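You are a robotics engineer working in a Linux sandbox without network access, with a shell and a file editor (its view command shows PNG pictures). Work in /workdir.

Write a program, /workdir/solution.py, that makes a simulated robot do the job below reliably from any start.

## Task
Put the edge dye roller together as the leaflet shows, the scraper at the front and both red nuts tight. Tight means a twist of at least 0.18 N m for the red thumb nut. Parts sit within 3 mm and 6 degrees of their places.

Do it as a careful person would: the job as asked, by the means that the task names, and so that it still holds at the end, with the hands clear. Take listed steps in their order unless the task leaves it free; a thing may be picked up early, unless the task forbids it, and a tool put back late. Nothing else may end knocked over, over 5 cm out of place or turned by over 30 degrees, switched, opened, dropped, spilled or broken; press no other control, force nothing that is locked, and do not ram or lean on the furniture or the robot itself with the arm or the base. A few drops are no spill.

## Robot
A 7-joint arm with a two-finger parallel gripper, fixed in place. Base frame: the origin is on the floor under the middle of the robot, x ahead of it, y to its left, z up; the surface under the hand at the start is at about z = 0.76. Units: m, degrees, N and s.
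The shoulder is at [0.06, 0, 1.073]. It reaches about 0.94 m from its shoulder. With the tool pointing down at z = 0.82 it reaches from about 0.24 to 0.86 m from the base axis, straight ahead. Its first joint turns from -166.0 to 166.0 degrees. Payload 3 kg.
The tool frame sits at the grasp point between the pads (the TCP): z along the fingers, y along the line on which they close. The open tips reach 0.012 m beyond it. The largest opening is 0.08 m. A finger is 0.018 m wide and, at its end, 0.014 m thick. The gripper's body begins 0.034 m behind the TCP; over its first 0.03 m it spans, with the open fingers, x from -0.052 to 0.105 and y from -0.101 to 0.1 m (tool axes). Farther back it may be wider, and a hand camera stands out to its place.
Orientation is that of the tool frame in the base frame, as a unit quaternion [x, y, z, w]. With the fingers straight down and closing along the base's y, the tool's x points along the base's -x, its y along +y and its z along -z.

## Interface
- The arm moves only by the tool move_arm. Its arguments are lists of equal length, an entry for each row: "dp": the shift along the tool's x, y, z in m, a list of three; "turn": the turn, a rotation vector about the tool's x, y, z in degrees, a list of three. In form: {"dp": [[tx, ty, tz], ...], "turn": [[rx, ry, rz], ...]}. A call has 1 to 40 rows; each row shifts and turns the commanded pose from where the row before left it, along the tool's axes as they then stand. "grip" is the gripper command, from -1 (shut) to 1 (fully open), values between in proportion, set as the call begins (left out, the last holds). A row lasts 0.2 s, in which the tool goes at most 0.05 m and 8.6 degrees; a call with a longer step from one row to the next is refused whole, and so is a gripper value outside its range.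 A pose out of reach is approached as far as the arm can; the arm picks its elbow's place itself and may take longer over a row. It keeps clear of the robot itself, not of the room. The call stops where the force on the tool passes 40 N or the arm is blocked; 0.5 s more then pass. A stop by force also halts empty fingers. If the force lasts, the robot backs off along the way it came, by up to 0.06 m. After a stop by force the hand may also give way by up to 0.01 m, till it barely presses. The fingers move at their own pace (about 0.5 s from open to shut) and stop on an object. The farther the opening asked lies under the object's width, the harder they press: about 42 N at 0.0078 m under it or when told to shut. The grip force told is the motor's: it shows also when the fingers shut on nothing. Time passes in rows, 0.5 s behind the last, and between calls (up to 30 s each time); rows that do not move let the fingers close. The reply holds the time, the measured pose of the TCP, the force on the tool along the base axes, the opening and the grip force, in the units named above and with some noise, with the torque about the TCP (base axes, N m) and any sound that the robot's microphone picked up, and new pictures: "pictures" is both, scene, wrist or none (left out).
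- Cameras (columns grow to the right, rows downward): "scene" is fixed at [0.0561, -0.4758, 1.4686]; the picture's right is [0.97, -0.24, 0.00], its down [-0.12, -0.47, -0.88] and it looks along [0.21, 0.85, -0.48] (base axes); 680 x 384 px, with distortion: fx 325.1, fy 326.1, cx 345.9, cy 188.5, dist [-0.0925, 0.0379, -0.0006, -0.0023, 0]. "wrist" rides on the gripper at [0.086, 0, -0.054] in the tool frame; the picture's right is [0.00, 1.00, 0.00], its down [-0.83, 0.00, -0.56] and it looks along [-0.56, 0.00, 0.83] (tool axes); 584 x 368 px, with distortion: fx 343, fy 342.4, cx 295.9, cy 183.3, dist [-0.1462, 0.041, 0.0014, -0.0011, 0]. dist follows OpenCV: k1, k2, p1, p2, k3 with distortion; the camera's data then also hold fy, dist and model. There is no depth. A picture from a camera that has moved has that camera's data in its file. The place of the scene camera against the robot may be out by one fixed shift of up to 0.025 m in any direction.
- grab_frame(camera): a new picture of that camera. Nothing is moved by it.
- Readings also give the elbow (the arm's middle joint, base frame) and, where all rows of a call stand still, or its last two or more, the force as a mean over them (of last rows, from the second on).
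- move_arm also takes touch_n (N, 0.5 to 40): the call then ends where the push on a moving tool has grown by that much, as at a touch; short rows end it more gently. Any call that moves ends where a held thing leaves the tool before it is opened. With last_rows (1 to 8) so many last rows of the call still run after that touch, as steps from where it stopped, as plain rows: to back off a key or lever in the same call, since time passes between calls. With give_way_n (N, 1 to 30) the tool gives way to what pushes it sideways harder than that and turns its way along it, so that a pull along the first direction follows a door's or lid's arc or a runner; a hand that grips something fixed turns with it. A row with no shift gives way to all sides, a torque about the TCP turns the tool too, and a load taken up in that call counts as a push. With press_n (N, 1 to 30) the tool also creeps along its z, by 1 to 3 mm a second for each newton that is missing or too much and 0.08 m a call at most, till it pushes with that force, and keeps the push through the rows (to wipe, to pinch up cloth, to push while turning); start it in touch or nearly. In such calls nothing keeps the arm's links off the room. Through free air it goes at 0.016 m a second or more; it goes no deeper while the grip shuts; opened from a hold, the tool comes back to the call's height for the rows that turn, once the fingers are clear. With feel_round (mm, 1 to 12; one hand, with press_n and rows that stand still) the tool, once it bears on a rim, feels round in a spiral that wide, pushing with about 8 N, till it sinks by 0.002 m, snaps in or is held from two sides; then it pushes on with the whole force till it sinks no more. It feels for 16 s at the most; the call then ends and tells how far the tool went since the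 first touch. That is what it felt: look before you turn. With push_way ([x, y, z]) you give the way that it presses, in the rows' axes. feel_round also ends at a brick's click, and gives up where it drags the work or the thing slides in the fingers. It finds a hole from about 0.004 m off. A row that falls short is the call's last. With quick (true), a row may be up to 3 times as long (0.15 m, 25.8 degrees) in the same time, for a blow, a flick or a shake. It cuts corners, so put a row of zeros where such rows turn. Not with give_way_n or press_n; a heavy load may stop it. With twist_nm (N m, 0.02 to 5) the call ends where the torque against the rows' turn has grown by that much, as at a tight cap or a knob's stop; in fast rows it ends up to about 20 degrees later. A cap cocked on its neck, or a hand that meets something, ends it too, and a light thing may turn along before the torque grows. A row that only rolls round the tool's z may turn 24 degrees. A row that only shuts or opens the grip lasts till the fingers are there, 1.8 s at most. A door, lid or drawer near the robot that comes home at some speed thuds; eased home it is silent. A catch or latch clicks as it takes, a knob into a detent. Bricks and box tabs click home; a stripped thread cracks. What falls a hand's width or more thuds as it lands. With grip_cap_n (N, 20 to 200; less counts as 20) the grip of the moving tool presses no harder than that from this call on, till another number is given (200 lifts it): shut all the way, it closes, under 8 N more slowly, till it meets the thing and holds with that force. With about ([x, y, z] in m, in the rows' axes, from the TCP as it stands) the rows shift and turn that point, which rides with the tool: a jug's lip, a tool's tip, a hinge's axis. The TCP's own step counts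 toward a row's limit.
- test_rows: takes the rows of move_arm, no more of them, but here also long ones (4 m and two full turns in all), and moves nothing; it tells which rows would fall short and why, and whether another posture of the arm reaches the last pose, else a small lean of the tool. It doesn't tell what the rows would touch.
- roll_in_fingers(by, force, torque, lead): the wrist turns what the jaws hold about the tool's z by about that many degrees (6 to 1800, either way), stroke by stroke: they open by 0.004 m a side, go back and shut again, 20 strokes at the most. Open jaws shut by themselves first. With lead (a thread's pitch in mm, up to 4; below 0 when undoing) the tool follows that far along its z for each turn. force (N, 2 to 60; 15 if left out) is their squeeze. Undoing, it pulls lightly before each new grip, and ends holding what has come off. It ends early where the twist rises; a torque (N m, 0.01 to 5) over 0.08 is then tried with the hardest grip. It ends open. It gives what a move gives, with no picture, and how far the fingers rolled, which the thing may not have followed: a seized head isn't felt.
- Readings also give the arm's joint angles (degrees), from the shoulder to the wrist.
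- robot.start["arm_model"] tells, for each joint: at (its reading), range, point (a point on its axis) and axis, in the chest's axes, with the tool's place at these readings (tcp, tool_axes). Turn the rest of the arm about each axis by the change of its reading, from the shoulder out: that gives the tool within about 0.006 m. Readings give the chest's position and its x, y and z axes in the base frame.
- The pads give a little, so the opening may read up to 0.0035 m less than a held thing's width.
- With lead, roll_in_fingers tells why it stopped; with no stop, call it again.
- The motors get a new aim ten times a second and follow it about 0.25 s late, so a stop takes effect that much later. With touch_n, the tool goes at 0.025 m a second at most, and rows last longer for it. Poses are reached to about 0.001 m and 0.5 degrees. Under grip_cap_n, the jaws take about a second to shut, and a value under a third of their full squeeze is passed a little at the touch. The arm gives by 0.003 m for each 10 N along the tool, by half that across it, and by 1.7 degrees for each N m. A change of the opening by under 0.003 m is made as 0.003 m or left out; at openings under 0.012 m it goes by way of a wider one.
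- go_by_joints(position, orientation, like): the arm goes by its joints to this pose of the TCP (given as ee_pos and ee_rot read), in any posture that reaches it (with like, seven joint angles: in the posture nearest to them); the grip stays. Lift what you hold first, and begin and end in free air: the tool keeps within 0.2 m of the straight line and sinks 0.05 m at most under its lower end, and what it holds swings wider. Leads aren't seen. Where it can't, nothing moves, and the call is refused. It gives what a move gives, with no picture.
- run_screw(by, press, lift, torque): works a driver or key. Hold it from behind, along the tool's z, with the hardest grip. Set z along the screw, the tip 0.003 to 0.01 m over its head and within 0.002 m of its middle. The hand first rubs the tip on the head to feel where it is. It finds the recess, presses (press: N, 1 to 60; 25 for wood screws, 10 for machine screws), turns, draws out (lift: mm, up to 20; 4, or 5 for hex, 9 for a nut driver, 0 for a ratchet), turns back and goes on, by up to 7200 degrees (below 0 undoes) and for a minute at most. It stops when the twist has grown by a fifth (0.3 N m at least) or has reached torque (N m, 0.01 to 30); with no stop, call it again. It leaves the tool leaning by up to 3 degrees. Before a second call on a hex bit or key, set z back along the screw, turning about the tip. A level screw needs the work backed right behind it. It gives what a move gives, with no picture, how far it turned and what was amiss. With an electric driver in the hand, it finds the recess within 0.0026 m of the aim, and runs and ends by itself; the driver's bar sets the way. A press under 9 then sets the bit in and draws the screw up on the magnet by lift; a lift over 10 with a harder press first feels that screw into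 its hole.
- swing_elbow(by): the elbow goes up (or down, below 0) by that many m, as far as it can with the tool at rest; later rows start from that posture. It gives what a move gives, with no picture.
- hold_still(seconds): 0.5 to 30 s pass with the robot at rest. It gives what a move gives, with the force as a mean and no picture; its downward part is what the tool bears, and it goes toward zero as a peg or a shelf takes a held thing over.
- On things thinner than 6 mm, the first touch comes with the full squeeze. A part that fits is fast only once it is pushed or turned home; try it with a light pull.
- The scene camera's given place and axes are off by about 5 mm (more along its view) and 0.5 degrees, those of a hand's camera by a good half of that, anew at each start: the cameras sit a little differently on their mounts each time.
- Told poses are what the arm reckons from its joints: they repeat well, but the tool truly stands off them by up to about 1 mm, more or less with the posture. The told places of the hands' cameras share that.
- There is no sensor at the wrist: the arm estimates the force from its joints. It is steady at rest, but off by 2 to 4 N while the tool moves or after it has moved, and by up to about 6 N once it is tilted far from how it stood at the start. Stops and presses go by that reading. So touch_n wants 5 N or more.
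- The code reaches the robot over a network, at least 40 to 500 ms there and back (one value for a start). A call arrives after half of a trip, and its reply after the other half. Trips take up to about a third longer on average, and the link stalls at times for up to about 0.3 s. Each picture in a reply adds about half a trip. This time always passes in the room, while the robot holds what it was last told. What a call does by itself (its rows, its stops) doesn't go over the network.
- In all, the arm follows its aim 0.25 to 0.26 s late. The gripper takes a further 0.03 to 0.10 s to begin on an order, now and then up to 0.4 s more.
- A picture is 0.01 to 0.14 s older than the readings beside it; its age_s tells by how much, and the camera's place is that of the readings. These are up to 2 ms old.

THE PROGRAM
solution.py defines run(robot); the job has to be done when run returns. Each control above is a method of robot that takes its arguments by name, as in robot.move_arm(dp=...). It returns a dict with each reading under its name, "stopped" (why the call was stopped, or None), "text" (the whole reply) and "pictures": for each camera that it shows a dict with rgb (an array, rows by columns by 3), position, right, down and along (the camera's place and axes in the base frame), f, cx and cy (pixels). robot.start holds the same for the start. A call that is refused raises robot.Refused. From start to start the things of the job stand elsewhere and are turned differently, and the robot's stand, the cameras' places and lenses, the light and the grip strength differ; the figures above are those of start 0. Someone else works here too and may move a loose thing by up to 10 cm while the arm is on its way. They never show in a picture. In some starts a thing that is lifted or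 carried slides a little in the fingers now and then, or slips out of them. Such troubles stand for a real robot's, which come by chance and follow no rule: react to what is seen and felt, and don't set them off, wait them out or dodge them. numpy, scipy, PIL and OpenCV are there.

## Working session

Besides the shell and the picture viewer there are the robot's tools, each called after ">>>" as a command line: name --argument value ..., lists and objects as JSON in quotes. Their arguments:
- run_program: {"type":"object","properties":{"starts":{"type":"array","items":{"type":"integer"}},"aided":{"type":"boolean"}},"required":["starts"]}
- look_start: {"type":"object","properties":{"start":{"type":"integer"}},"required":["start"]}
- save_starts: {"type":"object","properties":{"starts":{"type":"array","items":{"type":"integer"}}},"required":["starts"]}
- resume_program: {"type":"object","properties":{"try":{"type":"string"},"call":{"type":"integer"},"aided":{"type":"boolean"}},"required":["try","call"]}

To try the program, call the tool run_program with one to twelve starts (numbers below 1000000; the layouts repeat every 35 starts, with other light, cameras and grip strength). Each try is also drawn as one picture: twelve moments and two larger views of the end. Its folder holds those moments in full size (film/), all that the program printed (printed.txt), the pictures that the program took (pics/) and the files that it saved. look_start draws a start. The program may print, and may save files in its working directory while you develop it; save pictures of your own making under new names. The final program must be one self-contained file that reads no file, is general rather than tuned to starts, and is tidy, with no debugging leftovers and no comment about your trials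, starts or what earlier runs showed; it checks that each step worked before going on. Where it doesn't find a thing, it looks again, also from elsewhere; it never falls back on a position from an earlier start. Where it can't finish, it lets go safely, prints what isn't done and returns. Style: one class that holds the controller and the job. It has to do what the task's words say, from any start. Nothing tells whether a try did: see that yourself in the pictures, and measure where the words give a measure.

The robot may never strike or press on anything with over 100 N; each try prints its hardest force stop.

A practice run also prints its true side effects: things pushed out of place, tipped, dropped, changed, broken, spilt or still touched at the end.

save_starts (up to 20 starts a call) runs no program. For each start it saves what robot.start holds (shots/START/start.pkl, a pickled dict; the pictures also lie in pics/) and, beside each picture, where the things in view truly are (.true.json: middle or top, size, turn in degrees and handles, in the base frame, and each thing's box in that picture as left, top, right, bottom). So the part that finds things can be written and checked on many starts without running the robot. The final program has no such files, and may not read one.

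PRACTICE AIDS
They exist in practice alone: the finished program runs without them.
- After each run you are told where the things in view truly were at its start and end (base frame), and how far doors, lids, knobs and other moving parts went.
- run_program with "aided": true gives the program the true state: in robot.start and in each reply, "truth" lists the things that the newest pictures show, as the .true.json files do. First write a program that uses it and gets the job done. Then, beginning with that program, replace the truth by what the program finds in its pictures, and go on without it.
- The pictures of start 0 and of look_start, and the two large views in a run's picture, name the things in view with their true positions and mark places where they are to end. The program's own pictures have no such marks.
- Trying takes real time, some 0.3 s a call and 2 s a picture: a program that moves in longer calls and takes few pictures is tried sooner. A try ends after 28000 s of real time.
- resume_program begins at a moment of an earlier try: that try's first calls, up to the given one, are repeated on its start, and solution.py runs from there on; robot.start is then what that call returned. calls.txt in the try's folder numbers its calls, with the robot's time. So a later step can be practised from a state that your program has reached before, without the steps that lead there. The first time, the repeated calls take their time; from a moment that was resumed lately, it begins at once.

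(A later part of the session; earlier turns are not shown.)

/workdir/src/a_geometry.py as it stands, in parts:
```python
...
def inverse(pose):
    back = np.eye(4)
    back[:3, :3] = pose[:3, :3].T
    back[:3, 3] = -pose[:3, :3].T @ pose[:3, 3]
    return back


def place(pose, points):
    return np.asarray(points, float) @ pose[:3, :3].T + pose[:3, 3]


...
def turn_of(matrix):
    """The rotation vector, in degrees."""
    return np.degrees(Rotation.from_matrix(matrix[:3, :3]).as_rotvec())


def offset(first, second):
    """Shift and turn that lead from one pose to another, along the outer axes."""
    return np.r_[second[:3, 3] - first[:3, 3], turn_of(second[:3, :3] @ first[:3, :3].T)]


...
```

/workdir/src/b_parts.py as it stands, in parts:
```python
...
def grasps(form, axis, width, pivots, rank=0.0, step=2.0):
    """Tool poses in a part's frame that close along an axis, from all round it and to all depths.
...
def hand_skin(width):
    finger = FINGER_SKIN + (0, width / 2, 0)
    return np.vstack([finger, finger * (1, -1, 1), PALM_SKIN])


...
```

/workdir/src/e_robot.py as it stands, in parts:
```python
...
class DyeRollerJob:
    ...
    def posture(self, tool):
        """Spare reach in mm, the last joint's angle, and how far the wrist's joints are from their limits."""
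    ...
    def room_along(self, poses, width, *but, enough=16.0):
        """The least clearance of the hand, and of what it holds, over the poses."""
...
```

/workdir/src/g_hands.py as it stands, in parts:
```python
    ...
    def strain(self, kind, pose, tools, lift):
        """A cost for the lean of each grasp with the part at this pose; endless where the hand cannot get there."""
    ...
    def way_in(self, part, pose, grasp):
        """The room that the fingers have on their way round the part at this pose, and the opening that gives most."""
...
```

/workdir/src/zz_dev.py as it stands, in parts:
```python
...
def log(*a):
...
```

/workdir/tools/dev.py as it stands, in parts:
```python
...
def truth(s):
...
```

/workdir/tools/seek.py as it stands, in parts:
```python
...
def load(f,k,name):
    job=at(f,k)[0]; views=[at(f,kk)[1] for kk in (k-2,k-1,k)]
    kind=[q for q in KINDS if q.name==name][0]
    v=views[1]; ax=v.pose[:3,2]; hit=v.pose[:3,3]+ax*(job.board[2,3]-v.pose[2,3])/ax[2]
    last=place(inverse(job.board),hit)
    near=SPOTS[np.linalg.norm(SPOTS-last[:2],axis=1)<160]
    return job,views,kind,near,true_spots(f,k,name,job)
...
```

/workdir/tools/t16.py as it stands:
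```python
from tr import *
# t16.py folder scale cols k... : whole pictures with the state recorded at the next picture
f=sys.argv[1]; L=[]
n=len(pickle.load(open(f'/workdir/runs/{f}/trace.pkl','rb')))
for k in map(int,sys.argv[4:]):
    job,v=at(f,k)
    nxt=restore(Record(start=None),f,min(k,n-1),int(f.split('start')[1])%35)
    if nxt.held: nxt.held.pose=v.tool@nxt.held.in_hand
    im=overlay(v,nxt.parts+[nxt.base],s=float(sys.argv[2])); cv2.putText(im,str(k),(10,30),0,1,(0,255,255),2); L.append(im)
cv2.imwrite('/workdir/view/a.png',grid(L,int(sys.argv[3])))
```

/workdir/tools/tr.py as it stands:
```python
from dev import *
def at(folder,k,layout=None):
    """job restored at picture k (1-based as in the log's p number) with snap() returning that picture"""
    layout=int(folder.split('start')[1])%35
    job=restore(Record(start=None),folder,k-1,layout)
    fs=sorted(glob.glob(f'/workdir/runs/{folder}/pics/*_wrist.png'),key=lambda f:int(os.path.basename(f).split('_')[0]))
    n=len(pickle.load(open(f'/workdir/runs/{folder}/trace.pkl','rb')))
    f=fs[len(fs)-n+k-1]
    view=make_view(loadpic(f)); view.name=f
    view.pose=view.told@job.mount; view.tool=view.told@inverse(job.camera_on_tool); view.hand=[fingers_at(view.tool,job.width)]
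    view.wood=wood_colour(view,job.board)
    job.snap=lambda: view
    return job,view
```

>>> run_program --starts '[109,114,95,112]'

```text
start 109: the program ran to its end; ended at 987 s after 375 calls; force stops 0; side effects: none; picture: runs/039_start109/film.png
truly, at the start (base frame, m): dye tank middle [0.556, 0.395, 0.784], turned 114.0 degrees; orange scraper middle [0.429, 0.556, 0.788], turned -45.0 degrees; bearing block middle [0.421, 0.489, 0.789], turned 104.0 degrees; bearing block middle [0.445, 0.628, 0.791], turned -146.0 degrees; brass roller middle [0.737, 0.256, 0.794], turned -45.0 degrees; fence plate middle [0.811, 0.33, 0.777], turned -45.0 degrees; red thumb nut middle [0.808, 0.185, 0.781], turned -45.0 degrees; red thumb nut middle [0.851, 0.206, 0.781], turned -67.0 degrees; dye roller board middle [0.655, 0.415, 0.778], turned -45.0 degrees; dye roller base middle [0.677, 0.436, 0.81], turned -45.0 degrees
truly, at the end (base frame, m): dye tank middle [0.677, 0.436, 0.804], turned -45.0 degrees; orange scraper middle [0.66, 0.418, 0.812], turned -45.0 degrees; bearing block middle [0.707, 0.407, 0.811], turned -45.0 degrees; bearing block middle [0.647, 0.466, 0.811], turned 135.0 degrees; brass roller middle [0.677, 0.437, 0.825], turned -45.0 degrees; fence plate middle [0.866, 0.295, 0.777], turned -46.0 degrees; red thumb nut middle [0.808, 0.185, 0.781], turned -45.0 degrees; red thumb nut middle [0.851, 0.206, 0.781], turned -67.0 degrees; dye roller base middle [0.677, 0.436, 0.81], turned -45.0 degrees; dye roller board middle [0.656, 0.415, 0.778], turned -45.0 degrees; cobbler's hammer middle [0.988, 0.478, 0.774], turned -84.0 degrees; dye roller leaflet middle [1.113, 0.087, 0.893], turned -42.0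 degrees; leather offcut middle [1.174, 0.494, 0.761], its own corners [[1.176, 0.547, 0.761], [1.15, 0.446, 0.761], [1.172, 0.44, 0.761], [1.197, 0.542, 0.761]], 100% lying open
[c168 p57] MISHAP the fence plate is not where it was
[c192 p68] NO GRASP fence plate
[c192 p68] MISHAP there is no way to grip the fence plate
[c210 p76] NO GRASP fence plate
[c210 p76] MISHAP there is no way to grip the fence plate
[c228 p84] NO GRASP fence plate
[c228 p84] MISHAP there is no way to grip the fence plate
[c246 p92] NO GRASP fence plate
[c246 p92] MISHAP there is no way to grip the fence plate
[c264 p100] NO GRASP fence plate
[c264 p100] MISHAP there is no way to grip the fence plate
[c282 p108] NO GRASP fence plate
[c282 p108] MISHAP there is no way to grip the fence plate
[c300 p116] NO GRASP fence plate
[c300 p116] MISHAP there is no way to grip the fence plate
[c318 p124] NO GRASP fence plate
[c318 p124] MISHAP there is no way to grip the fence plate
[c336 p132] NO GRASP fence plate
[c336 p132] MISHAP there is no way to grip the fence plate
[c354 p140] NO GRASP fence plate
[c354 p140] MISHAP there is no way to grip the fence plate
[c372 p148] NO GRASP fence plate
[c372 p148] MISHAP there is no way to grip the fence plate
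Stopped, because there is no way to grip the fence plate. Not done: fence plate, thumb nut, thumb nut.

start 114: the program ran to its end; ended at 1267 s after 502 calls; force stops 0; side effects: none; picture: runs/039_start114/film.png
truly, at the start (base frame, m): dye tank middle [0.532, 0.49, 0.784], turned 147.0 degrees; orange scraper middle [0.358, 0.486, 0.788], turned -45.0 degrees; bearing block middle [0.4, 0.403, 0.791], turned -43.0 degrees; bearing block middle [0.375, 0.525, 0.791], turned -158.0 degrees; brass roller middle [0.666, 0.186, 0.794], turned -45.0 degrees; fence plate middle [0.754, 0.285, 0.777], turned 152.0 degrees; red thumb nut middle [0.737, 0.115, 0.781], turned -45.0 degrees; red thumb nut middle [0.811, 0.182, 0.781], turned -45.0 degrees; dye roller board middle [0.585, 0.345, 0.778], turned -45.0 degrees; dye roller base middle [0.606, 0.366, 0.81], turned -45.0 degrees
truly, at the end (base frame, m): dye tank middle [0.605, 0.364, 0.804], turned -45.0 degrees; orange scraper middle [0.588, 0.346, 0.812], turned -45.0 degrees; bearing block middle [0.576, 0.394, 0.811], turned -45.0 degrees; bearing block middle [0.635, 0.335, 0.811], turned 135.0 degrees; brass roller middle [0.605, 0.364, 0.825], turned -45.0 degrees; fence plate middle [0.606, 0.364, 0.841], turned -45.0 degrees; red thumb nut middle [0.59, 0.408, 0.849], turned -73.0 degrees; red thumb nut middle [0.649, 0.349, 0.849], turned -74.0 degrees; dye roller base middle [0.605, 0.365, 0.81], turned -45.0 degrees; dye roller board middle [0.584, 0.343, 0.778], turned -45.0 degrees; cobbler's hammer middle [0.918, 0.408, 0.774], turned -84.0 degrees
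The dye roller is assembled.

start 95: the program ran to its end; ended at 2093 s after 848 calls; force stops 2, the hardest at 44 N; side effects: none; picture: runs/039_start95/film.png
truly, at the start (base frame, m): dye tank middle [0.59, 0.475, 0.784], turned -101.0 degrees; orange scraper middle [0.464, 0.521, 0.788], turned -45.0 degrees; bearing block middle [0.501, 0.565, 0.791], turned 156.0 degrees; bearing block middle [0.558, 0.386, 0.791], turned -44.0 degrees; brass roller middle [0.772, 0.221, 0.794], turned -45.0 degrees; fence plate middle [0.872, 0.302, 0.777], turned -134.0 degrees; red thumb nut middle [0.843, 0.15, 0.781], turned -45.0 degrees; red thumb nut middle [0.917, 0.217, 0.781], turned -45.0 degrees; dye roller board middle [0.691, 0.38, 0.778], turned -45.0 degrees; dye roller base middle [0.712, 0.401, 0.81], turned -45.0 degrees
truly, at the end (base frame, m): dye tank middle [0.713, 0.402, 0.804], turned -45.0 degrees; orange scraper middle [0.697, 0.384, 0.812], turned 135.0 degrees; bearing block middle [0.683, 0.432, 0.811], turned 135.0 degrees; bearing block middle [0.742, 0.373, 0.811], turned -45.0 degrees; brass roller middle [0.714, 0.403, 0.825], turned -45.0 degrees; fence plate middle [0.713, 0.402, 0.841], turned -45.0 degrees; red thumb nut middle [0.697, 0.446, 0.849], turned -60.0 degrees; red thumb nut middle [0.756, 0.387, 0.849], turned -90.0 degrees; dye roller base middle [0.713, 0.402, 0.81], turned -45.0 degrees; dye roller board middle [0.691, 0.381, 0.778], turned -45.0 degrees; cobbler's hammer middle [1.024, 0.443, 0.774], turned -84.0 degrees
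[c32 p12] MISHAP the dye tank slipped out of the fingers
[c94 p32] MISHAP the scraper slipped out of the fingers
[c122 p45] PARK scraper 113.92 55 [  0.    12.36   3.98  55.85  55.85 -76.87] [ -68.1   -28.     31.62  106.65 -106.65  -34.65]
[c130 p46] MISHAP the scraper slipped out of the fingers
[c154 p57] PARK scraper 116.68 55 [  0.    12.72  10.7   78.03 -78.03  63.18] [-90.44 -28.     0.88  28.19  28.19  86.76]
[c180 p64] PARK scraper 63.92 66 [   0.     10.58   33.56  106.65 -106.65   34.65] [-28.   -65.26   0.61  -0.    37.42 176.07]
[c203 p70] MISHAP row 1 steps farther than a row can; nothing moved
[c214 p73] BASE SOUGHT 0.31 [ 0.63 -0.39 -0.92 -0.07 -0.1   0.24]
[c224 p78] UNSEATED dye tank
[c228 p80] MISHAP the dye tank is not where it was
[c284 p101] PARK scraper 44.62 66 [   0.     10.58   33.56  106.65 -106.65   34.65] [-28.   -65.26   0.61  -0.    37.42 176.07]
[c305 p107] MISHAP row 1 steps farther than a row can; nothing moved
[c322 p113] UNSEATED dye tank
[c353 p124] PARK scraper 40.43 66 [  0.     9.    34.59 110.4  110.4  -29.58] [-28.   -65.26   0.61  -0.    37.42 176.07]
The dye roller is assembled.

start 112: the program ran to its end; ended at 1450 s after 607 calls; force stops 0; side effects: none; picture: runs/039_start112/film.png
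truly, at the start (base frame, m): dye tank middle [0.594, 0.522, 0.784], turned 122.0 degrees; orange scraper middle [0.465, 0.521, 0.788], turned -45.0 degrees; bearing block middle [0.593, 0.307, 0.788], turned -27.0 degrees; bearing block middle [0.498, 0.411, 0.789], turned -32.0 degrees; brass roller middle [0.772, 0.221, 0.794], turned -45.0 degrees; fence plate middle [0.868, 0.277, 0.777], turned -145.0 degrees; red thumb nut middle [0.843, 0.15, 0.781], turned -45.0 degrees; red thumb nut middle [0.917, 0.217, 0.781], turned -45.0 degrees
truly, at the end (base frame, m): dye tank middle [0.712, 0.395, 0.804], turned -49.0 degrees; orange scraper middle [0.693, 0.38, 0.812], turned -49.0 degrees; bearing block middle [0.685, 0.427, 0.811], turned -49.0 degrees; bearing block middle [0.74, 0.363, 0.811], turned -49.0 degrees; brass roller middle [0.712, 0.395, 0.825], turned -49.0 degrees; fence plate middle [0.712, 0.395, 0.841], turned -49.0 degrees; red thumb nut middle [0.7, 0.44, 0.849], turned -76.0 degrees; red thumb nut middle [0.755, 0.377, 0.849], turned -106.0 degrees; dye roller base middle [0.712, 0.395, 0.81], turned -49.0 degrees; dye roller board middle [0.693, 0.38, 0.778], turned -45.0 degrees; cobbler's hammer middle [1.024, 0.443, 0.774], turned -84.0 degrees
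[c400 p108] MISHAP the thumb nut does not go into its place
The dye roller is assembled.
```

```bash
cd /workdir; awk -F'[c ]' '$2>=180 && $2<=330' runs/039_start95/log.txt | cut -c1-190; echo; awk -F'[c ]' '$2>=360 && $2<=440' runs/039_start112/log.txt | cut -c1-170
```

```text
[c180 p64] inspect scraper 0.65 [ 0.11  0.64 -0.83  0.64 -0.14  0.06]
[c180 p64] planned scraper
[c180 p64] PARK scraper 63.92 66 [   0.     10.58   33.56  106.65 -106.65   34.65] [-28.   -65.26   0.61  -0.    37.42 176.07]
[c183 p65] refit scraper 0.69 0.7 [ 0.33 -0.08 -0.17 -0.05  0.01 -0.4 ] 69.0
[c189 p65] gripped 47.1 32.9 [-1.4  0.4 -0.7] [ 0.38 -0.01 -0.13  0.03  0.12 -0.28]
[c192 p66] sight scraper 0.7 [-1.49  0.27 -2.07 -0.26 -4.74  0.31]
[c192 p66]   off [-1.42  0.01 24.16 -3.56  3.15 -0.15]
[c195 p67] sight scraper 0.68 [ 0.05 -0.   -0.03  0.   -0.03  0.  ]
[c195 p67]   off [ 0.09  0.12 15.47 -0.12  0.06 -0.14]
[c197 p68] sight scraper 0.68 [ 0.07 -0.   -0.02  0.01  0.01 -0.01]
[c197 p68]   off [ 0.63 -0.05  9.7  -0.11  0.05 -0.14]
[c199 p69] sight scraper 0.72 [-4.47 -0.02 -4.48 -0.02 -9.57  0.01]
[c199 p69]   off [-4.19 -4.4   5.22 -6.89  6.8   0.36]
[c200 p69]    stopped: stopped in row 3: the force on the tool changed by as much as was asked; the commanded pose now lies on the ro [-1.2  0.7 -0.6]
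[c200 p69]   lowered [ -2.26  -2.57   2.95  -3.31   9.97 -11.64] [-1.2  0.7 -0.6]
[c200 p69]   lowered [ -2.26  -2.57   2.95  -3.31   9.97 -11.64] [-1.2  0.7 -0.6]
[c200 p69]   lowered [ -2.26  -2.57   2.95  -3.31   9.97 -11.64] [-1.2  0.7 -0.6]
[c202 p70] sight scraper 0.71 [ 0.62 -0.02  0.43  0.34  0.39 -0.26]
[c202 p70]   off [ -7.62  -2.4   21.11  -2.83   9.75 -11.23]
[c203 p70]    stopped: stopped in row 20: the force on the tool passed its limit at 44 N (the readings are from after the stop); the  [-5.2  1.7  2.8]
[c203 p70] MISHAP row 1 steps farther than a row can; nothing moved
[c206 p70]    stopped: stopped in row 16: the force on the tool changed by as much as was asked; the commanded pose now lies on the r [ 0.3 -0.5 -1.1]
[c210 p71]   base 0.29 [ 0.28 -0.25  0.26  0.06  0.    0.16]
[c214 p73] BASE SOUGHT 0.31 [ 0.63 -0.39 -0.92 -0.07 -0.1   0.24]
[c218 p75] inspect scraper 0.63 [ 2.55 -0.68 -4.41 -2.22 -2.14  0.3 ]
[c224 p78]   base 0.34 [ 0.18 -0.44 -0.22  0.02 -0.03 -0.02]
[c224 p78] sits dye tank 0.17 0.17 [-0.82 -1.32 -0.13 -0.5   0.29  0.03] [-0.38  0.7  -2.34 -2.47  1.36  0.64]
[c224 p78] UNSEATED dye tank
[c228 p80] inspect dye tank 0.2 [   7.38    2.33   23.94 -124.36 -126.82   14.14]
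[c228 p80] MISHAP the dye tank is not where it was
[c232 p81]   base 0.35 [ 0.23 -0.48  0.27  0.04  0.01  0.12]
[c236 p83] inspect dye tank 0.2 [   8.94    4.15   20.81  125.25 -122.03   -1.29]
[c242 p86]    [('beari', [-265, -33, 0, 0, 0, 22], 0.71), ('beari', [-98, -120, -1, 0, 0, 1], 0.7), ('rolle', [170, -84, 24, -1, 0, 180], 0.57), ('fence', [184, 43, 0, 0, 0, -89], 0.71), ('t
[c246 p88] inspect dye tank 0.71 [ -10.7     2.66  -30.16  -43.14 -174.64   -0.56]
[c246 p88]    [('beari', [-265, -33, 0, 0, 0, 22], 0.71), ('beari', [-98, -120, -1, 0, 0, 1], 0.7), ('rolle', [170, -84, 24, -1, 0, 180], 0.57), ('fence', [184, 43, 0, 0, 0, -89], 0.71), ('t
[c252 p91]   base 0.56 [-0.1  -0.03 -0.36  0.   -0.03 -0.18]
[c256 p93] inspect dye tank 0.7 [-0.03  0.26  0.26  0.01  0.04 -0.01]
[c256 p93] planned dye tank
[c256 p93] plan dye tank 19.46 21 [  0.  -36.5  24.  180.    0.    0. ] [ 0.  0. 20.  0.  0.  0.]
[c259 p94] refit dye tank 0.63 0.41 [ 0.16 -0.41 -0.26 -0.08  0.57  0.1 ] 309.0
[c266 p94] gripped 2.4 33.0 [-2.3 -0.6  0. ] [-0.02 -0.36 -0.03 -0.12  0.19  0.04]
[c269 p95] sight dye tank 0.67 [ 0.98  1.07 -0.24 -0.45  0.22  0.06]
[c269 p95]   base 0.51 [-0.19 -0.11 -0.39  0.01  0.15 -0.08]
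[c269 p95]   off [ 0.32 -0.18 28.34 -0.42  0.22 -0.22]
[c272 p96] sight dye tank 0.69 [ 0.05  0.04 -0.12 -0.03 -0.06 -0.03]
[c272 p96]   base 0.52 [ 0.18  0.13 -0.19 -0.03  0.09 -0.  ]
[c272 p96]   off [ 0.33 -0.21 20.21 -0.12 -0.29 -0.19]
[c274 p97] sight dye tank 0.69 [ 0.01 -0.01 -0.01  0.    0.01 -0.  ]
[c274 p97]   base 0.49 [-0.33  0.06 -0.21  0.02  0.01  0.18]
[c274 p97]   off [ 0.09 -1.19 14.72  0.01  0.19 -0.36]
[c276 p98] sight dye tank 0.69 [-0.03  0.05 -0.06 -0.06 -0.08 -0.03]
[c276 p98]   base 0.5 [ 0.64 -0.11  0.95  0.02 -0.01  0.06]
[c276 p98]   off [-0.19  1.18  7.03  0.02  0.32  0.11]
[c277 p98]   lowered [-0.12  0.03  0.07 -0.01 -0.04  0.1 ] [-1.6  1.1  2. ]
[c280 p99]   base 0.49 [-0.44 -0.2  -0.39 -0.02  0.15 -0.25]
[c280 p99] sits dye tank 0.67 0.67 [ 0.25  0.23  0.4  -0.15  0.23  0.25] [ 0.27  0.17  0.47 -0.21  0.27  0.27]
[c284 p101] inspect scraper 0.65 [-0.22  0.04  0.41  0.05 -0.01 -0.03]
[c284 p101] planned scraper
[c284 p101] PARK scraper 44.62 66 [   0.     10.58   33.56  106.65 -106.65   34.65] [-28.   -65.26   0.61  -0.    37.42 176.07]
[c287 p102] refit scraper 0.67 0.68 [ 0.45 -0.26 -0.2  -0.2  -0.16 -0.35] 69.0
[c291 p102] gripped 47.1 32.7 [-0.7  1.3 -1.6] [ 0.54 -0.2   0.01  0.36 -0.07 -0.11]
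[c294 p103] sight scraper 0.71 [-1.66  0.15 -1.63 -0.31 -4.4   0.38]
[c294 p103]   off [-1.58  0.27 24.03 -3.37  3.13 -0.54]
[c297 p104] sight scraper 0.69 [ 0.05  0.01 -0.02 -0.01 -0.01  0.02]
[c297 p104]   off [ 0.27  0.   14.72 -0.18 -0.05 -0.04]
[c299 p105] sight scraper 0.7 [ 0.02 -0.03  0.01  0.02  0.01  0.  ]
[c299 p105]   off [ 0.2   0.03  9.   -0.15 -0.04 -0.01]
[c301 p106] sight scraper 0.72 [ -4.8   -0.03  -4.64   0.02 -10.09   0.01]
[c301 p106]   off [-4.34 -4.39  6.04 -6.83  6.91  0.08]
[c302 p106]    stopped: stopped in row 3: the force on the tool changed by as much as was asked; the commanded pose now lies on the ro [-2.2  1.  -0.8]
[c302 p106]   lowered [ -2.44  -2.12   3.96  -3.42  10.26 -11.55] [-2.2  1.  -0.8]
[c302 p106]   lowered [ -2.44  -2.12   3.96  -3.42  10.26 -11.55] [-2.2  1.  -0.8]
[c302 p106]   lowered [ -2.44  -2.12   3.96  -3.42  10.26 -11.55] [-2.2  1.  -0.8]
[c304 p107] sight scraper 0.71 [ 0.56 -0.01  0.15  0.28  0.31 -0.22]
[c304 p107]   off [ -7.7   -2.2   21.13  -3.13  10.17 -11.29]
[c305 p107]    stopped: stopped in row 19: the force on the tool passed its limit at 43 N (the readings are from after the stop); the  [-1.4  1.  -1.7]
[c305 p107] MISHAP row 1 steps farther than a row can; nothing moved
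[c308 p107]    stopped: stopped in row 18: the force on the tool changed by as much as was asked; the commanded pose now lies on the r [-3.6  3.3 -0.8]
[c312 p108]   base 0.42 [0.21 0.3  0.64 0.05 0.03 0.24]
[c316 p110] inspect scraper 0.68 [ 2.71 -1.61 -2.16 -4.83 -4.42  0.21]
[c322 p113]   base 0.4 [ 0.27  0.16 -0.39  0.03 -0.02 -0.07]
[c322 p113] sits dye tank 0.29 0.68 [-0.31 -0.47  0.29 -0.9   0.1   0.7 ] [-3.61  0.71  5.01 -0.02 -0.13 11.77]
[c322 p113] UNSEATED dye tank
[c326 p115] inspect dye tank 0.69 [-0.03 -0.18 -0.1  -0.05 -0.03  0.11]
[c326 p115] planned dye tank
[c326 p115] plan dye tank 18.8 63 [   0.     -4.94   33.22 -117.56  117.56   18.62] [ 0.  0. 20.  0.  0.  0.]
[c329 p116] refit dye tank 0.72 0.73 [-0.37 -0.12 -0.04  0.22  0.09 -0.03] 324.0

[c361 p92] sight thumb nut 0.48 [ 0.36  0.07 -0.44 -0.04 -0.25 -0.03]
[c361 p92]   base 0.7 [-0.12  0.14  0.13  0.11 -0.03  0.03]
[c361 p92]   off [-0.09  0.16 23.86  0.09  0.05  0.05]
[c363 p93] sight thumb nut 0.48 [ 0.08  0.04 -0.55 -0.05 -1.23 -0.04]
[c363 p93]   base 0.69 [ 0.02 -0.03 -0.1   0.11 -0.03 -0.01]
[c363 p93]   off [-0.17  0.15 18.23  0.56  1.19  0.06]
[c365 p94] sight thumb nut 0.48 [ 0.38 -0.07 -0.43  0.06 -0.38  0.06]
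[c365 p94]   base 0.69 [ 0.04  0.12  0.01  0.09 -0.02 -0.  ]
[c365 p94]   off [-0.02  0.32 12.69  0.32  0.35 -0.25]
[c366 p94]    stopped: stopped in row 7: the force on the tool changed by as much as was asked; the commanded pose now lies on the ro [-1.3  0.8  0.6]
[c366 p94]   lowered [ 0.02  0.02  2.44  0.01  0.15 -0.23] [-1.3  0.8  0.6]
[c368 p95] sight thumb nut 0.44 [-0.21  0.02 -0.04  0.08 -0.34  0.07]
[c368 p95]   base 0.69 [-1.21 -3.01 -0.99  0.02  0.04 -1.73]
[c368 p95]   off [ 0.35  0.29  3.   -0.58 -0.02  3.06]
[c368 p95]   lowered [ 0.15  0.26  2.96 -0.58 -0.02  3.06] [4.4 4.7 6.3]
[c369 p95]    stopped: stopped in row 2: it sank and bears again, or is held from two sides; the commanded pose is now the measured o [-0.2 -0.5  2.5]
[c370 p96] sight thumb nut 0.43 [-0.19 -0.01 -0.08  0.08 -0.29  0.08]
[c370 p96]   base 0.7 [ 0.04  0.28 -0.42  0.01  0.03 -0.14]
[c370 p96]   off [ 0.2   0.41  3.16 -0.46  0.25  2.8 ]
[c370 p96]   lowered [ 0.14  0.37  3.15 -0.46  0.25  2.8 ] [-0.8 -0.9  2.5]
[c372 p97] sight thumb nut 0.5 [ 0.46 -0.08 -1.74  0.06 -3.44  0.06]
[c372 p97]   base 0.68 [ 0.    0.01  0.05 -0.01  0.03  0.  ]
[c372 p97]   off [ 0.1   0.89 30.09  1.04  3.36  2.77]
[c375 p98] sight thumb nut 0.48 [-0.56  0.03  0.63  0.02  0.57  0.03]
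[c375 p98]   base 0.7 [ 0.13 -0.11 -0.06  0.02  0.04  0.04]
[c375 p98]   off [-0.59  0.08 22.72 -0.31 -0.56 -0.19]
[c377 p99] sight thumb nut 0.49 [-0.44 -0.05  0.94  0.13  1.36  0.13]
[c377 p99]   base 0.71 [-0.19 -0.06  0.17  0.01  0.03  0.04]
[c377 p99]   off [ 0.43  0.45 17.16 -0.43 -1.22  0.24]
[c379 p100] sight thumb nut 0.51 [ 0.45 -0.01 -0.95 -0.01 -1.45 -0.01]
[c379 p100]   base 0.71 [ 0.08  0.   -0.03  0.02  0.03 -0.07]
[c379 p100]   off [-0.08 -0.08 12.15  0.69  1.29 -0.06]
[c380 p100]    stopped: stopped in row 6: the force on the tool changed by as much as was asked; the commanded pose now lies on the ro [-1.3  0.8  3.2]
[c380 p100]   lowered [0.2  0.68 3.89 0.4  0.47 0.16] [-1.3  0.8  3.2]
[c382 p101] sight thumb nut 0.48 [-0.17  0.02 -0.1   0.01 -0.37  0.01]
[c382 p101]   base 0.7 [-0.06 -0.16 -0.1   0.03  0.04 -0.03]
[c382 p101]   off [-0.    0.65  3.69  0.15  0.8   0.4 ]
[c382 p101]   lowered [0.26 0.56 3.77 0.15 0.8  0.4 ] [11.2 -1.6 10.3]
[c383 p101]    stopped: stopped in row 2: it sank and bears again, or is held from two sides; the commanded pose is now the measured o [-0.2 -0.8  4.4]
[c384 p102] sight thumb nut 0.48 [-0.03  0.03 -0.06  0.04 -0.26  0.04]
[c384 p102]   base 0.7 [-0.64 -1.5   0.15  0.02  0.05 -1.09]
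[c384 p102]   off [-0.26  0.52  3.42 -0.07  1.7   0.34]
[c384 p102]   lowered [ 0.32  0.52  3.55 -0.07  1.7   0.34] [-0.7 -1.   3.6]
[c386 p103] sight thumb nut 0.5 [ 0.02 -0.05 -0.17  0.08 -0.35  0.09]
[c386 p103]   base 0.69 [ 0.08 -0.02 -0.09  0.01  0.05 -0.06]
[c386 p103]   off [-0.03  0.59 28.64  0.15  1.98  0.4 ]
[c390 p104] sight thumb nut 0.47 [-0.34 -0.    1.14  0.05  1.65  0.05]
[c390 p104]   base 0.7 [ 0.17 -0.04 -0.03  0.01  0.04 -0.  ]
[c390 p104]   off [ 0.04 -0.35 22.43 -0.66 -1.54 -0.15]
[c392 p105] sight thumb nut 0.47 [-0.3  -0.03 -0.27  0.03 -0.9   0.03]
[c392 p105]   base 0.71 [-0.31  0.08 -0.03  0.01  0.04  0.01]
[c392 p105]   off [-0.1   0.57 17.87  0.58  0.78 -0.13]
[c394 p106] sight thumb nut 0.52 [ 0.41 -0.03 -0.6   0.04 -0.61  0.04]
[c394 p106]   base 0.71 [-0.04 -0.03  0.07  0.02  0.04 -0.01]
[c394 p106]   off [-0.7  -0.01 12.5   0.54  0.68  0.37]
[c395 p106]    stopped: stopped in row 7: the force on the tool changed by as much as was asked; the commanded pose now lies on the ro [-2.5  0.5  4.1]
[c395 p106]   lowered [-0.18 -0.03  3.79 -0.32  0.47  0.15] [-2.5  0.5  4.1]
[c397 p107] sight thumb nut 0.51 [-0.12  0.01  0.15 -0.01  0.08 -0.01]
[c397 p107]   base 0.7 [-0.53 -1.21  0.09  0.05  0.04 -0.95]
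[c397 p107]   off [ 0.39  0.4   2.81 -0.41 -0.45  0.42]
[c397 p107]   lowered [ 0.2   0.52  2.75 -0.41 -0.45  0.42] [3.1 3.7 4.3]
[c398 p107]    stopped: stopped in row 2: it sank and bears again, or is held from two sides; the commanded pose is now the measured o [-1.6  0.8  4. ]
[c399 p108] sight thumb nut 0.51 [-0.07  0.07 -0.02 -0.01 -0.08 -0.01]
[c399 p108]   base 0.7 [-0.09  0.05 -0.08  0.04  0.05 -0.08]
[c399 p108]   off [ 0.39  0.44  2.64 -0.22 -0.47  0.93]
[c399 p108]   lowered [ 0.16  0.45  2.59 -0.22 -0.47  0.93] [-1.9  0.4  3.7]
[c400 p108] MISHAP the thumb nut does not go into its place
[c403 p108]    stopped: stopped in row 17: the force on the tool changed by as much as was asked; the commanded pose now lies on the r [0.7 1.1 3.2]
[c407 p109]   base 0.65 [-0.26  0.5   1.58  0.18  0.07 -0.02]
[c411 p111] inspect thumb nut 0.67 [ 1.03  0.96 -0.47  1.25 -0.08  4.24]
[c417 p114]   base 0.67 [ 0.38  0.85 -0.78  0.21 -0.06  0.13]
[c417 p114] sits dye tank 0.62 0.62 [-0.33 -0.33  0.4   0.07  0.08  0.08] [-0.36 -0.28  0.73  0.25 -0.02  0.11]
[c417 p114] sits scraper 0.59 0.38 [-0.31  0.21 -0.13 -0.49  0.01  0.39] [-0.96 -1.72  6.24  2.78 -3.91  0.59]
[c417 p114] sits bearing block 0.63 0.63 [-0.48 -0.06  0.11 -0.2   0.05  0.01] [-0.54 -0.13  0.26 -0.29  0.1   0.  ]
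[c417 p114] sits bearing block 0.69 0.69 [ 0.16 -0.52  0.15 -0.1  -0.05 -0.16] [ 0.16 -0.54  0.38 -0.13 -0.13 -0.16]
[c417 p114] sits roller 0.6 0.62 [-0.24 -0.12  0.15  0.08  0.07  0.09] [-0.32 -0.15  0.21  0.14  0.12  0.09]
[c417 p114] sits fence plate 0.67 0.67 [-0.35 -0.76  0.21  0.1   0.02 -0.  ] [-0.38 -0.78  0.24  0.11  0.03  0.02]
[c417 p114] sits thumb nut 0.7 0.7 [-0.41 -0.17  0.28  0.03  0.11  0.  ] [-0.46 -0.2   0.33  0.02  0.2   0.  ]
[c421 p116] inspect thumb nut 0.67 [-0.02  0.03  0.63 -0.01 -0.    0.14]
[c421 p116] planned thumb nut
[c421 p116] plan thumb nut 21.93 45.6 [ -3.35   0.    23.22 168.04   0.    64.51] [42. 20. 74.  0.  0. 40.]
[c424 p117] refit thumb nut 0.62 0.63 [-0.19  0.88 -0.85  0.32  0.04  0.2 ] 76.0
[c428 p117] gripped 26.5 37.0 [-1.2  0.6  1.3] [ 0.04 -0.47  0.14  0.09  0.35 -0.02]
[c431 p118] sight thumb nut 0.46 [ 1.69  0.16 -2.45  0.22 -1.9   0.21]
[c431 p118]   base 0.62 [ 0.54 -0.73  0.85  0.12 -0.07 -0.28]
[c431 p118]   off [-0.9   0.1  33.08  0.52  1.56  0.14]
[c435 p119] sight thumb nut 0.44 [ 0.26 -0.09 -0.41  0.14 -0.56  0.14]
[c435 p119]   base 0.63 [-0.03 -0.04  0.27  0.1  -0.01  0.02]
[c435 p119]   off [-0.03 -0.55 24.22  0.12  0.15  0.04]
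[c437 p120] sight thumb nut 0.46 [ 0.08 -0.02 -0.22  0.02 -0.37  0.02]
[c437 p120]   base 0.64 [-0.23 -0.01 -0.06  0.11 -0.01  0.02]
[c437 p120]   off [-0.21  0.22 17.19  0.22  0.52  0.03]
[c439 p121] sight thumb nut 0.47 [ 0.22  0.11 -0.23 -0.13 -0.23 -0.13]
[c439 p121]   base 0.63 [ 0.19  0.01  0.26  0.09 -0.    0.01]
[c439 p121]   off [ 0.01 -0.2  11.54 -0.28  0.19  0.02]
[c440 p121]    stopped: stopped in row 7: the force on the tool changed by as much as was asked; the commanded pose now lies on the ro [-1.6 -1.3  2.7]
[c440 p121]   lowered [-0.13 -0.81  2.24 -0.13  0.17 -0.04] [-1.6 -1.3  2.7]
```

```bash
cd /workdir/tools; export OMP_NUM_THREADS=1 OPENBLAS_NUM_THREADS=1; python t16.py 039_start109 1 2 67 68; sed -n 195,206p ../runs/039_start95/calls.txt | cut -c1-300
```

```text
195 514.8 s move_arm
196 517.2 s move_arm
197 518.4 s move_arm
198 520.8 s move_arm
199 521.9 s move_arm
200 524.2 s move_arm
201 525.7 s move_arm
202 526.8 s move_arm
203 532.2 s move_arm
204 534.8 s move_arm
205 538.1 s move_arm
206 542.2 s move_arm
```

View /workdir/view/a.png

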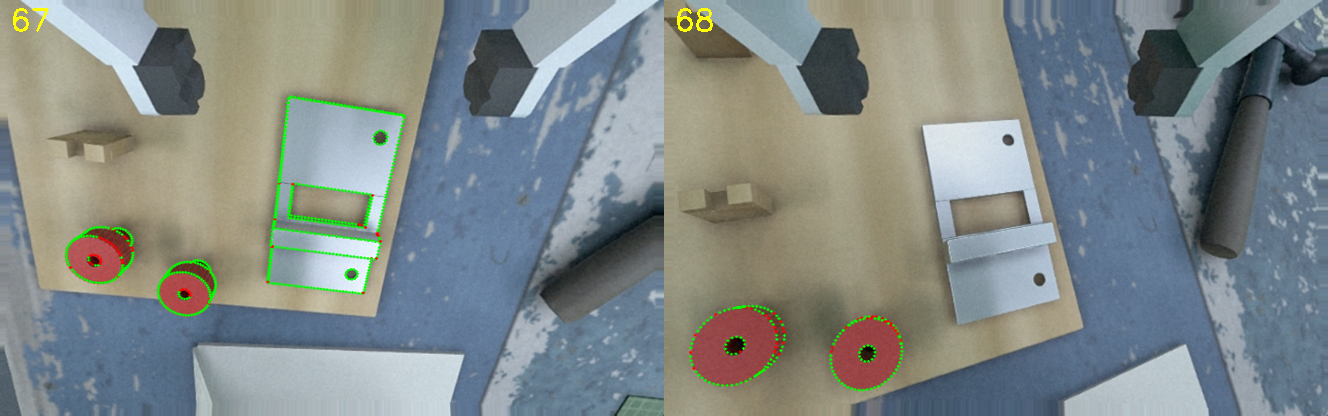

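```bash
cd /workdir/tools; export OMP_NUM_THREADS=1 OPENBLAS_NUM_THREADS=1; cat > /tmp/a.py <<'E'
from tr import *
for s in range(0,35,2):
    base,B=truth(s)
    for t in json.load(open(f'/workdir/shots/{s}/pics/000_scene.true.json'))['things']:
        if 'leaflet' in t['name']:
            print(s,np.round(place(inverse(base),np.array(t['centre'])*1000)),t.get('size'),round(t['yaw']-turn_of(base)[2]))
job,v=at('039_start109',68)
job0,_=at('039_start109',67)
part=[p for p in job0.parts if p.kind.name=='fence plate'][0]; job=job0
print(offset(np.eye(4),inverse(job.board)@part.pose))
kind=part.kind
costs,roll=job.strain(kind,part.pose,kind.tools,50)
ok=np.flatnonzero(np.isfinite(costs)); print(len(ok))
for k in ok[::max(1,len(ok)//14)]:
    g=kind.grasps[k]; T=inverse(job.board)@part.pose@g.tool
    P=place(T,hand_skin(g.width+12))
    print(g.width,np.round(T[:3,3]),np.round(T[:3,2],2),round(costs[k]),job.way_in(part,part.pose,g),'xmax',P[:,0].max().round(), [np.round(f(P[P[:,0]>340],0)) for f in (np.min,np.max) if (P[:,0]>340).any()])
E
PYTHONPATH=.:$PYTHONPATH python /tmp/a.py; python - <<'E'
import cv2,glob
fs=sorted(glob.glob('/workdir/runs/039_start109/pics/*_wrist.png'))
a=cv2.imread('/workdir/shots/4/pics/000_scene.png'); b=cv2.imread('/workdir/shots/5/pics/000_scene.png')
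import numpy as np
cv2.imwrite('/workdir/view/a.png',np.hstack([a,b]))
E
```

```text
[233.89  33.53  -0.17   0.29  -0.04  -1.4 ]
77
11 [252.  30.  17.] [ 0.01  0.41 -0.91] 8 (0, 0) xmax 354.0 [array([340., -54.,  35.]), array([354.,  53., 153.])]
11 [252.  26.  26.] [ 0.01  0.41 -0.91] 3 (0, 0) xmax 354.0 [array([340., -58.,  44.]), array([354.,  49., 162.])]
11 [252.  25.  19.] [ 0.02  0.67 -0.74] 8 (0, 0) xmax 354.0 [array([342., -99.,  21.]), array([354.,  24., 134.])]
11 [252.  27.  15.] [ 0.02  0.75 -0.67] 15 (0, 0) xmax 353.0 [array([ 342., -103.,   10.]), array([353.,  21., 123.])]
11 [251.  20.  22.] [ 0.02  0.75 -0.67] 10 (0, 0) xmax 353.0 [array([ 342., -110.,   16.]), array([353.,  13., 130.])]
11 [251.  22.  18.] [ 0.02  0.81 -0.58] 20 (0, 0) xmax 353.0 [array([ 342., -112.,    5.]), array([353.,  10., 118.])]
11 [251.  15.  21.] [ 0.01  0.31 -0.95] 4 (0, 0) xmax 354.0 [array([340., -57.,  43.]), array([354.,  46., 157.])]
11 [251.  17.  15.] [ 0.01  0.41 -0.91] 3 (0, 0) xmax 354.0 [array([340., -67.,  33.]), array([354.,  40., 151.])]
11 [251.  12.  24.] [ 0.01  0.41 -0.91] 3 (0, 0) xmax 354.0 [array([340., -71.,  42.]), array([354.,  36., 160.])]
11 [251.  12.  17.] [ 0.02  0.67 -0.74] 8 (0, 0) xmax 353.0 [array([ 342., -112.,   19.]), array([353.,  11., 132.])]
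11 [251.   6.  25.] [ 0.02  0.67 -0.74] 8 (0, 0) xmax 353.0 [array([ 342., -119.,   26.]), array([353.,   4., 139.])]
11 [251.   7.  20.] [ 0.02  0.75 -0.67] 10 (0, 0) xmax 353.0 [array([ 342., -123.,   15.]), array([353.,   1., 128.])]
11 [251.   9.  17.] [ 0.02  0.81 -0.58] 13 (0, 0) xmax 353.0 [array([ 342., -125.,    4.]), array([353.,  -2., 116.])]
11 [252.  38.  25.] [ 0.01  0.5  -0.86] 7 (0, 0) xmax 354.0 [array([340., -56.,  39.]), array([354.,  55., 160.])]
11 [252.  37.  19.] [ 0.02  0.75 -0.67] 18 (0, 0) xmax 354.0 [array([342., -93.,  14.]), array([354.,  30., 127.])]
11 [252.  32.  20.] [ 0.02  0.81 -0.58] 27 (0, 0) xmax 353.0 [array([ 342., -102.,    8.]), array([353.,  21., 120.])]
```

View /workdir/view/a.png

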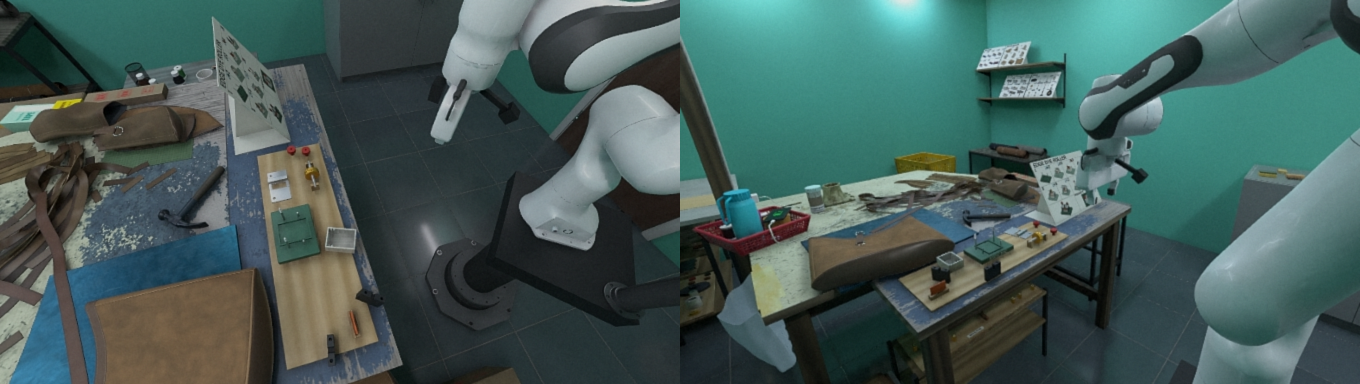

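```bash
cd /workdir/tools; export OMP_NUM_THREADS=1 OPENBLAS_NUM_THREADS=1; python t16.py 039_start95 0.9 3 65 68 69 70 71 74; cat > /tmp/a.py <<'E'
from tr import *
for k in (65,66,67,68,69,70):
    job,v=at('039_start95',k)
    T=inverse(job.board)@job.tool
    print(k,np.round(T[:3,3],1),np.round(T[:3,2],2),np.round(T[:3,0],2),np.round(job.posture(job.tool),1), round(job.room_along([job.tool],job.width),1))
E
PYTHONPATH=.:$PYTHONPATH python /tmp/a.py; ls ../runs/039_start95 ../runs/039_start95/film; grep -n "c20[0-6] " ../runs/039_start95/log.txt | cut -c1-330
```

```text
65 [-79.  -28.4  73.8] [-0.01  0.01 -1.  ] [ 1.   -0.   -0.01] [ 84.8 -98.   45.1] 16.0
66 [-28.9 -61.1  58. ] [ 0.    0.21 -0.98] [0.   0.98 0.21] [ 144.  -196.7   12.3] 10.3
67 [-27.7 -62.9  49.5] [-0.    0.29 -0.96] [0.   0.96 0.29] [ 156.6 -201.7    7.3] 8.2
68 [-27.6 -62.4  43.6] [-0.    0.29 -0.96] [0.   0.96 0.29] [ 155.3 -201.9    7.1] 5.6
69 [-27.6 -63.5  36.1] [-0.    0.29 -0.96] [-0.01  0.96  0.29] [ 155.  -203.2    5.8] 3.4
70 [-28.1 -65.9  52.1] [-0.01  0.29 -0.96] [0.22 0.93 0.28] [ 160.6 -190.2   14. ] 13.5
../runs/039_start95:
calls.txt
film
film.png
log.txt
pics
printed.txt
solution.py
trace.pkl

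../runs/039_start95/film:
00_0s.png
01_70s.png
02_127s.png
03_181s.png
04_281s.png
05_474s.png
06_735s.png
07_961s.png
08_1187s.png
09_1390s.png
10_1719s.png
11_2093s.png
91:[c200 p69]    stopped: stopped in row 3: the force on the tool changed by as much as was asked; the commanded pose now lies on the ro [-1.2  0.7 -0.6]
92:[c200 p69]   lowered [ -2.26  -2.57   2.95  -3.31   9.97 -11.64] [-1.2  0.7 -0.6]
93:[c200 p69]   lowered [ -2.26  -2.57   2.95  -3.31   9.97 -11.64] [-1.2  0.7 -0.6]
94:[c200 p69]   lowered [ -2.26  -2.57   2.95  -3.31   9.97 -11.64] [-1.2  0.7 -0.6]
95:[c202 p70] sight scraper 0.71 [ 0.62 -0.02  0.43  0.34  0.39 -0.26]
96:[c202 p70]   off [ -7.62  -2.4   21.11  -2.83   9.75 -11.23]
97:[c203 p70]    stopped: stopped in row 20: the force on the tool passed its limit at 44 N (the readings are from after the stop); the  [-5.2  1.7  2.8]
98:[c203 p70] MISHAP row 1 steps farther than a row can; nothing moved
99:[c206 p70]    stopped: stopped in row 16: the force on the tool changed by as much as was asked; the commanded pose now lies on the r [ 0.3 -0.5 -1.1]
```

View /workdir/view/a.png

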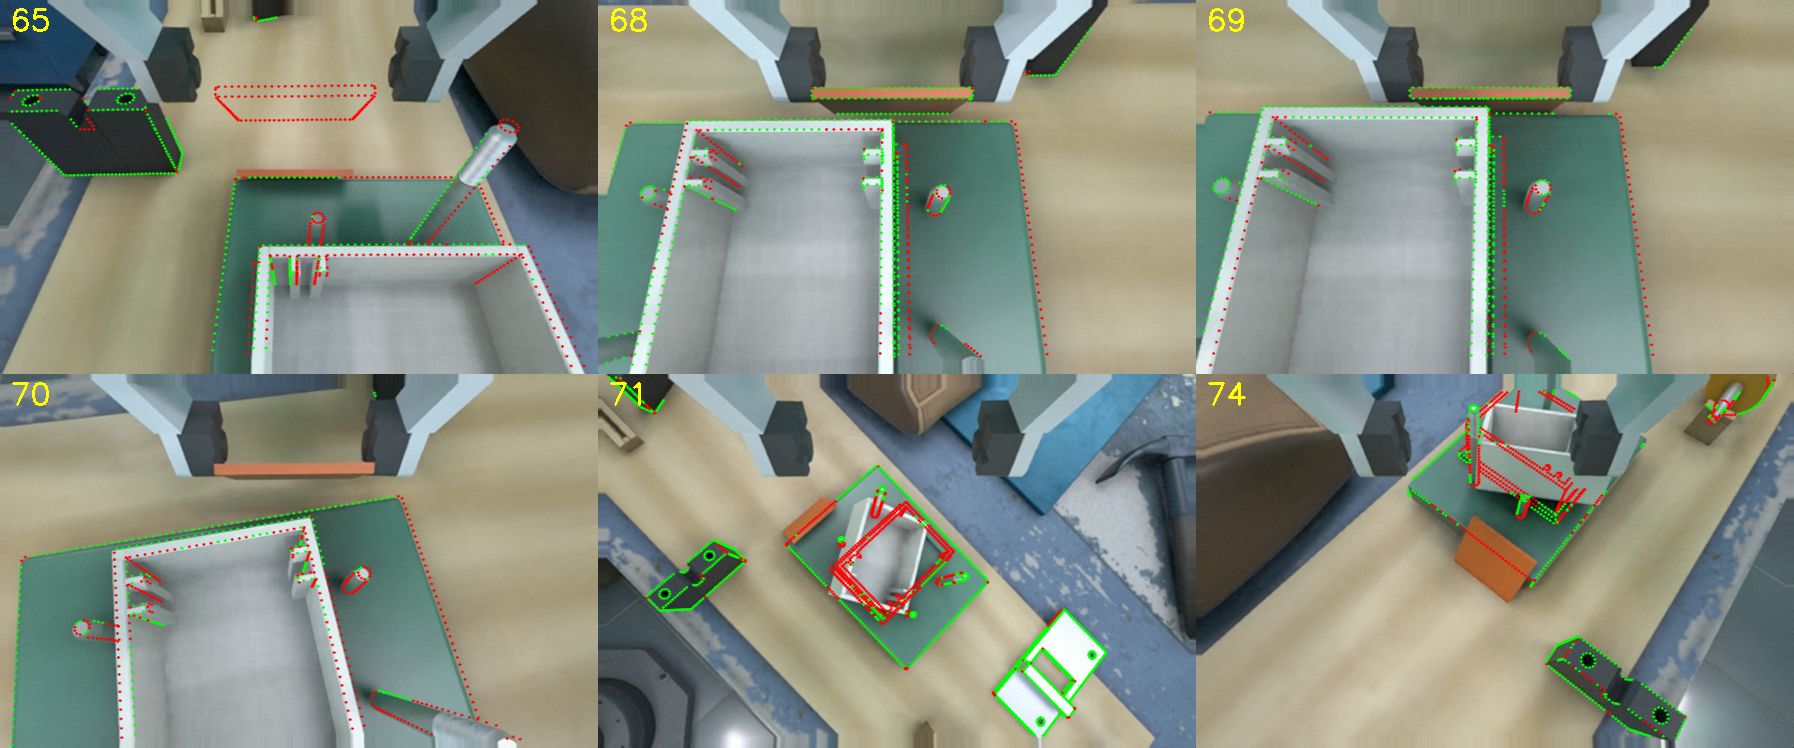

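```bash
cd /workdir; python - <<'E'
import glob,re,collections
R=collections.defaultdict(list)
for f in sorted(glob.glob('runs/0[23]*/log.txt')):
    if f[5:8] not in ('024','037','038','039'): continue
    kind=None
    for l in open(f):
        m=re.search(r'\] (plan|PARK) (\w+ ?[a-z]*)',l)
        if m: kind=m.group(1)+' '+m.group(2).strip(); first=True
        m=re.search(r'lowered \[(.*?)\]',l)
        if m and first:
            R[kind].append(round(float(m.group(1).split()[2]),1)); first=False
for k,v in R.items(): print(k,sorted(v))
E
```

```text
plan dye tank [0.1, 0.1, 0.1, 0.1, 0.2, 0.2, 0.2, 0.2, 0.3, 0.3, 0.3, 0.3, 0.4, 0.4, 0.4, 0.5, 0.5, 0.5, 0.5, 0.5, 0.5, 0.6, 0.6, 0.7, 0.7, 1.0, 1.1, 2.0, 2.4, 2.5, 3.0, 3.2, 3.4, 3.6]
plan scraper [-0.4, 0.0, 0.2, 0.8, 1.4, 1.7, 1.7, 1.8, 1.8, 2.5, 2.5, 2.7, 3.0, 3.2, 3.2, 3.3, 3.3, 3.4, 3.4, 3.6, 3.6, 3.6, 3.7, 3.8, 3.8, 3.9, 3.9, 4.1, 4.2, 4.4, 6.5, 7.2]
plan bearing block [-0.6, -0.5, -0.4, -0.3, -0.3, -0.3, -0.2, -0.1, -0.1, -0.1, -0.1, -0.1, -0.0, 0.0, 0.1, 0.1, 0.1, 0.2, 0.2, 0.2, 0.2, 0.2, 0.2, 0.2, 0.3, 0.3, 0.3, 0.3, 0.3, 0.3, 0.4, 0.4, 0.4, 0.4, 0.5, 0.6, 43.2, 43.2, 43.2, 43.4, 43.4, 43.5, 43.6, 43.6, 43.6, 43.6, 43.6, 43.6, 43.6, 43.7, 43.7, 43.7, 43.8, 43.9, 44.0, 44.0, 44.1, 44.1, 44.1, 44.1, 44.5, 47.6, 47.8, 61.3]
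plan roller [-0.3, -0.3, -0.2, 0.0, 0.0, -0.0, 0.1, 0.1, 0.1, 0.2, 0.2, 0.2, 0.3, 0.3, 0.3, 0.3, 0.4, 0.4, 0.4, 0.5, 0.5, 0.5, 0.5, 0.6, 0.6, 0.6, 0.6, 0.6, 0.7, 0.7, 0.9, 1.0]
plan fence plate [-0.7, -0.6, -0.4, -0.2, 0.0, 0.1, 0.1, 0.1, 0.2, 0.2, 0.3, 0.3, 0.4, 0.4, 0.4, 0.4, 0.5, 0.5, 0.5, 0.6, 0.6, 0.7, 0.7, 0.7, 0.8, 0.8, 0.9, 1.2, 1.2, 1.3, 15.1]
plan thumb nut [-1.3, -1.2, -0.6, -0.5, -0.4, -0.3, -0.3, -0.3, -0.3, -0.1, -0.1, -0.1, -0.1, -0.0, 0.1, 0.1, 0.2, 0.3, 0.3, 0.3, 0.3, 0.4, 0.4, 0.4, 0.4, 0.4, 0.5, 0.5, 0.5, 0.5, 0.6, 0.6, 0.7, 0.7, 0.7, 0.7, 0.8, 0.8, 0.8, 0.8, 0.8, 0.8, 1.0, 1.1, 1.1, 1.3, 2.2, 2.4, 7.3, 7.5, 7.8, 7.8, 8.0, 8.1, 8.1, 8.2, 8.3, 8.4, 8.5, 8.8, 8.8, 9.2, 9.5]
PARK bearing block [-0.3, -0.3, -0.1, 0.4, 1.0]
PARK fence plate [-1.2, -0.8]
PARK thumb nut [-0.3, -0.2, 0.5]
PARK scraper [-0.6, 0.3, 0.7, 0.8, 3.0, 4.0]
```

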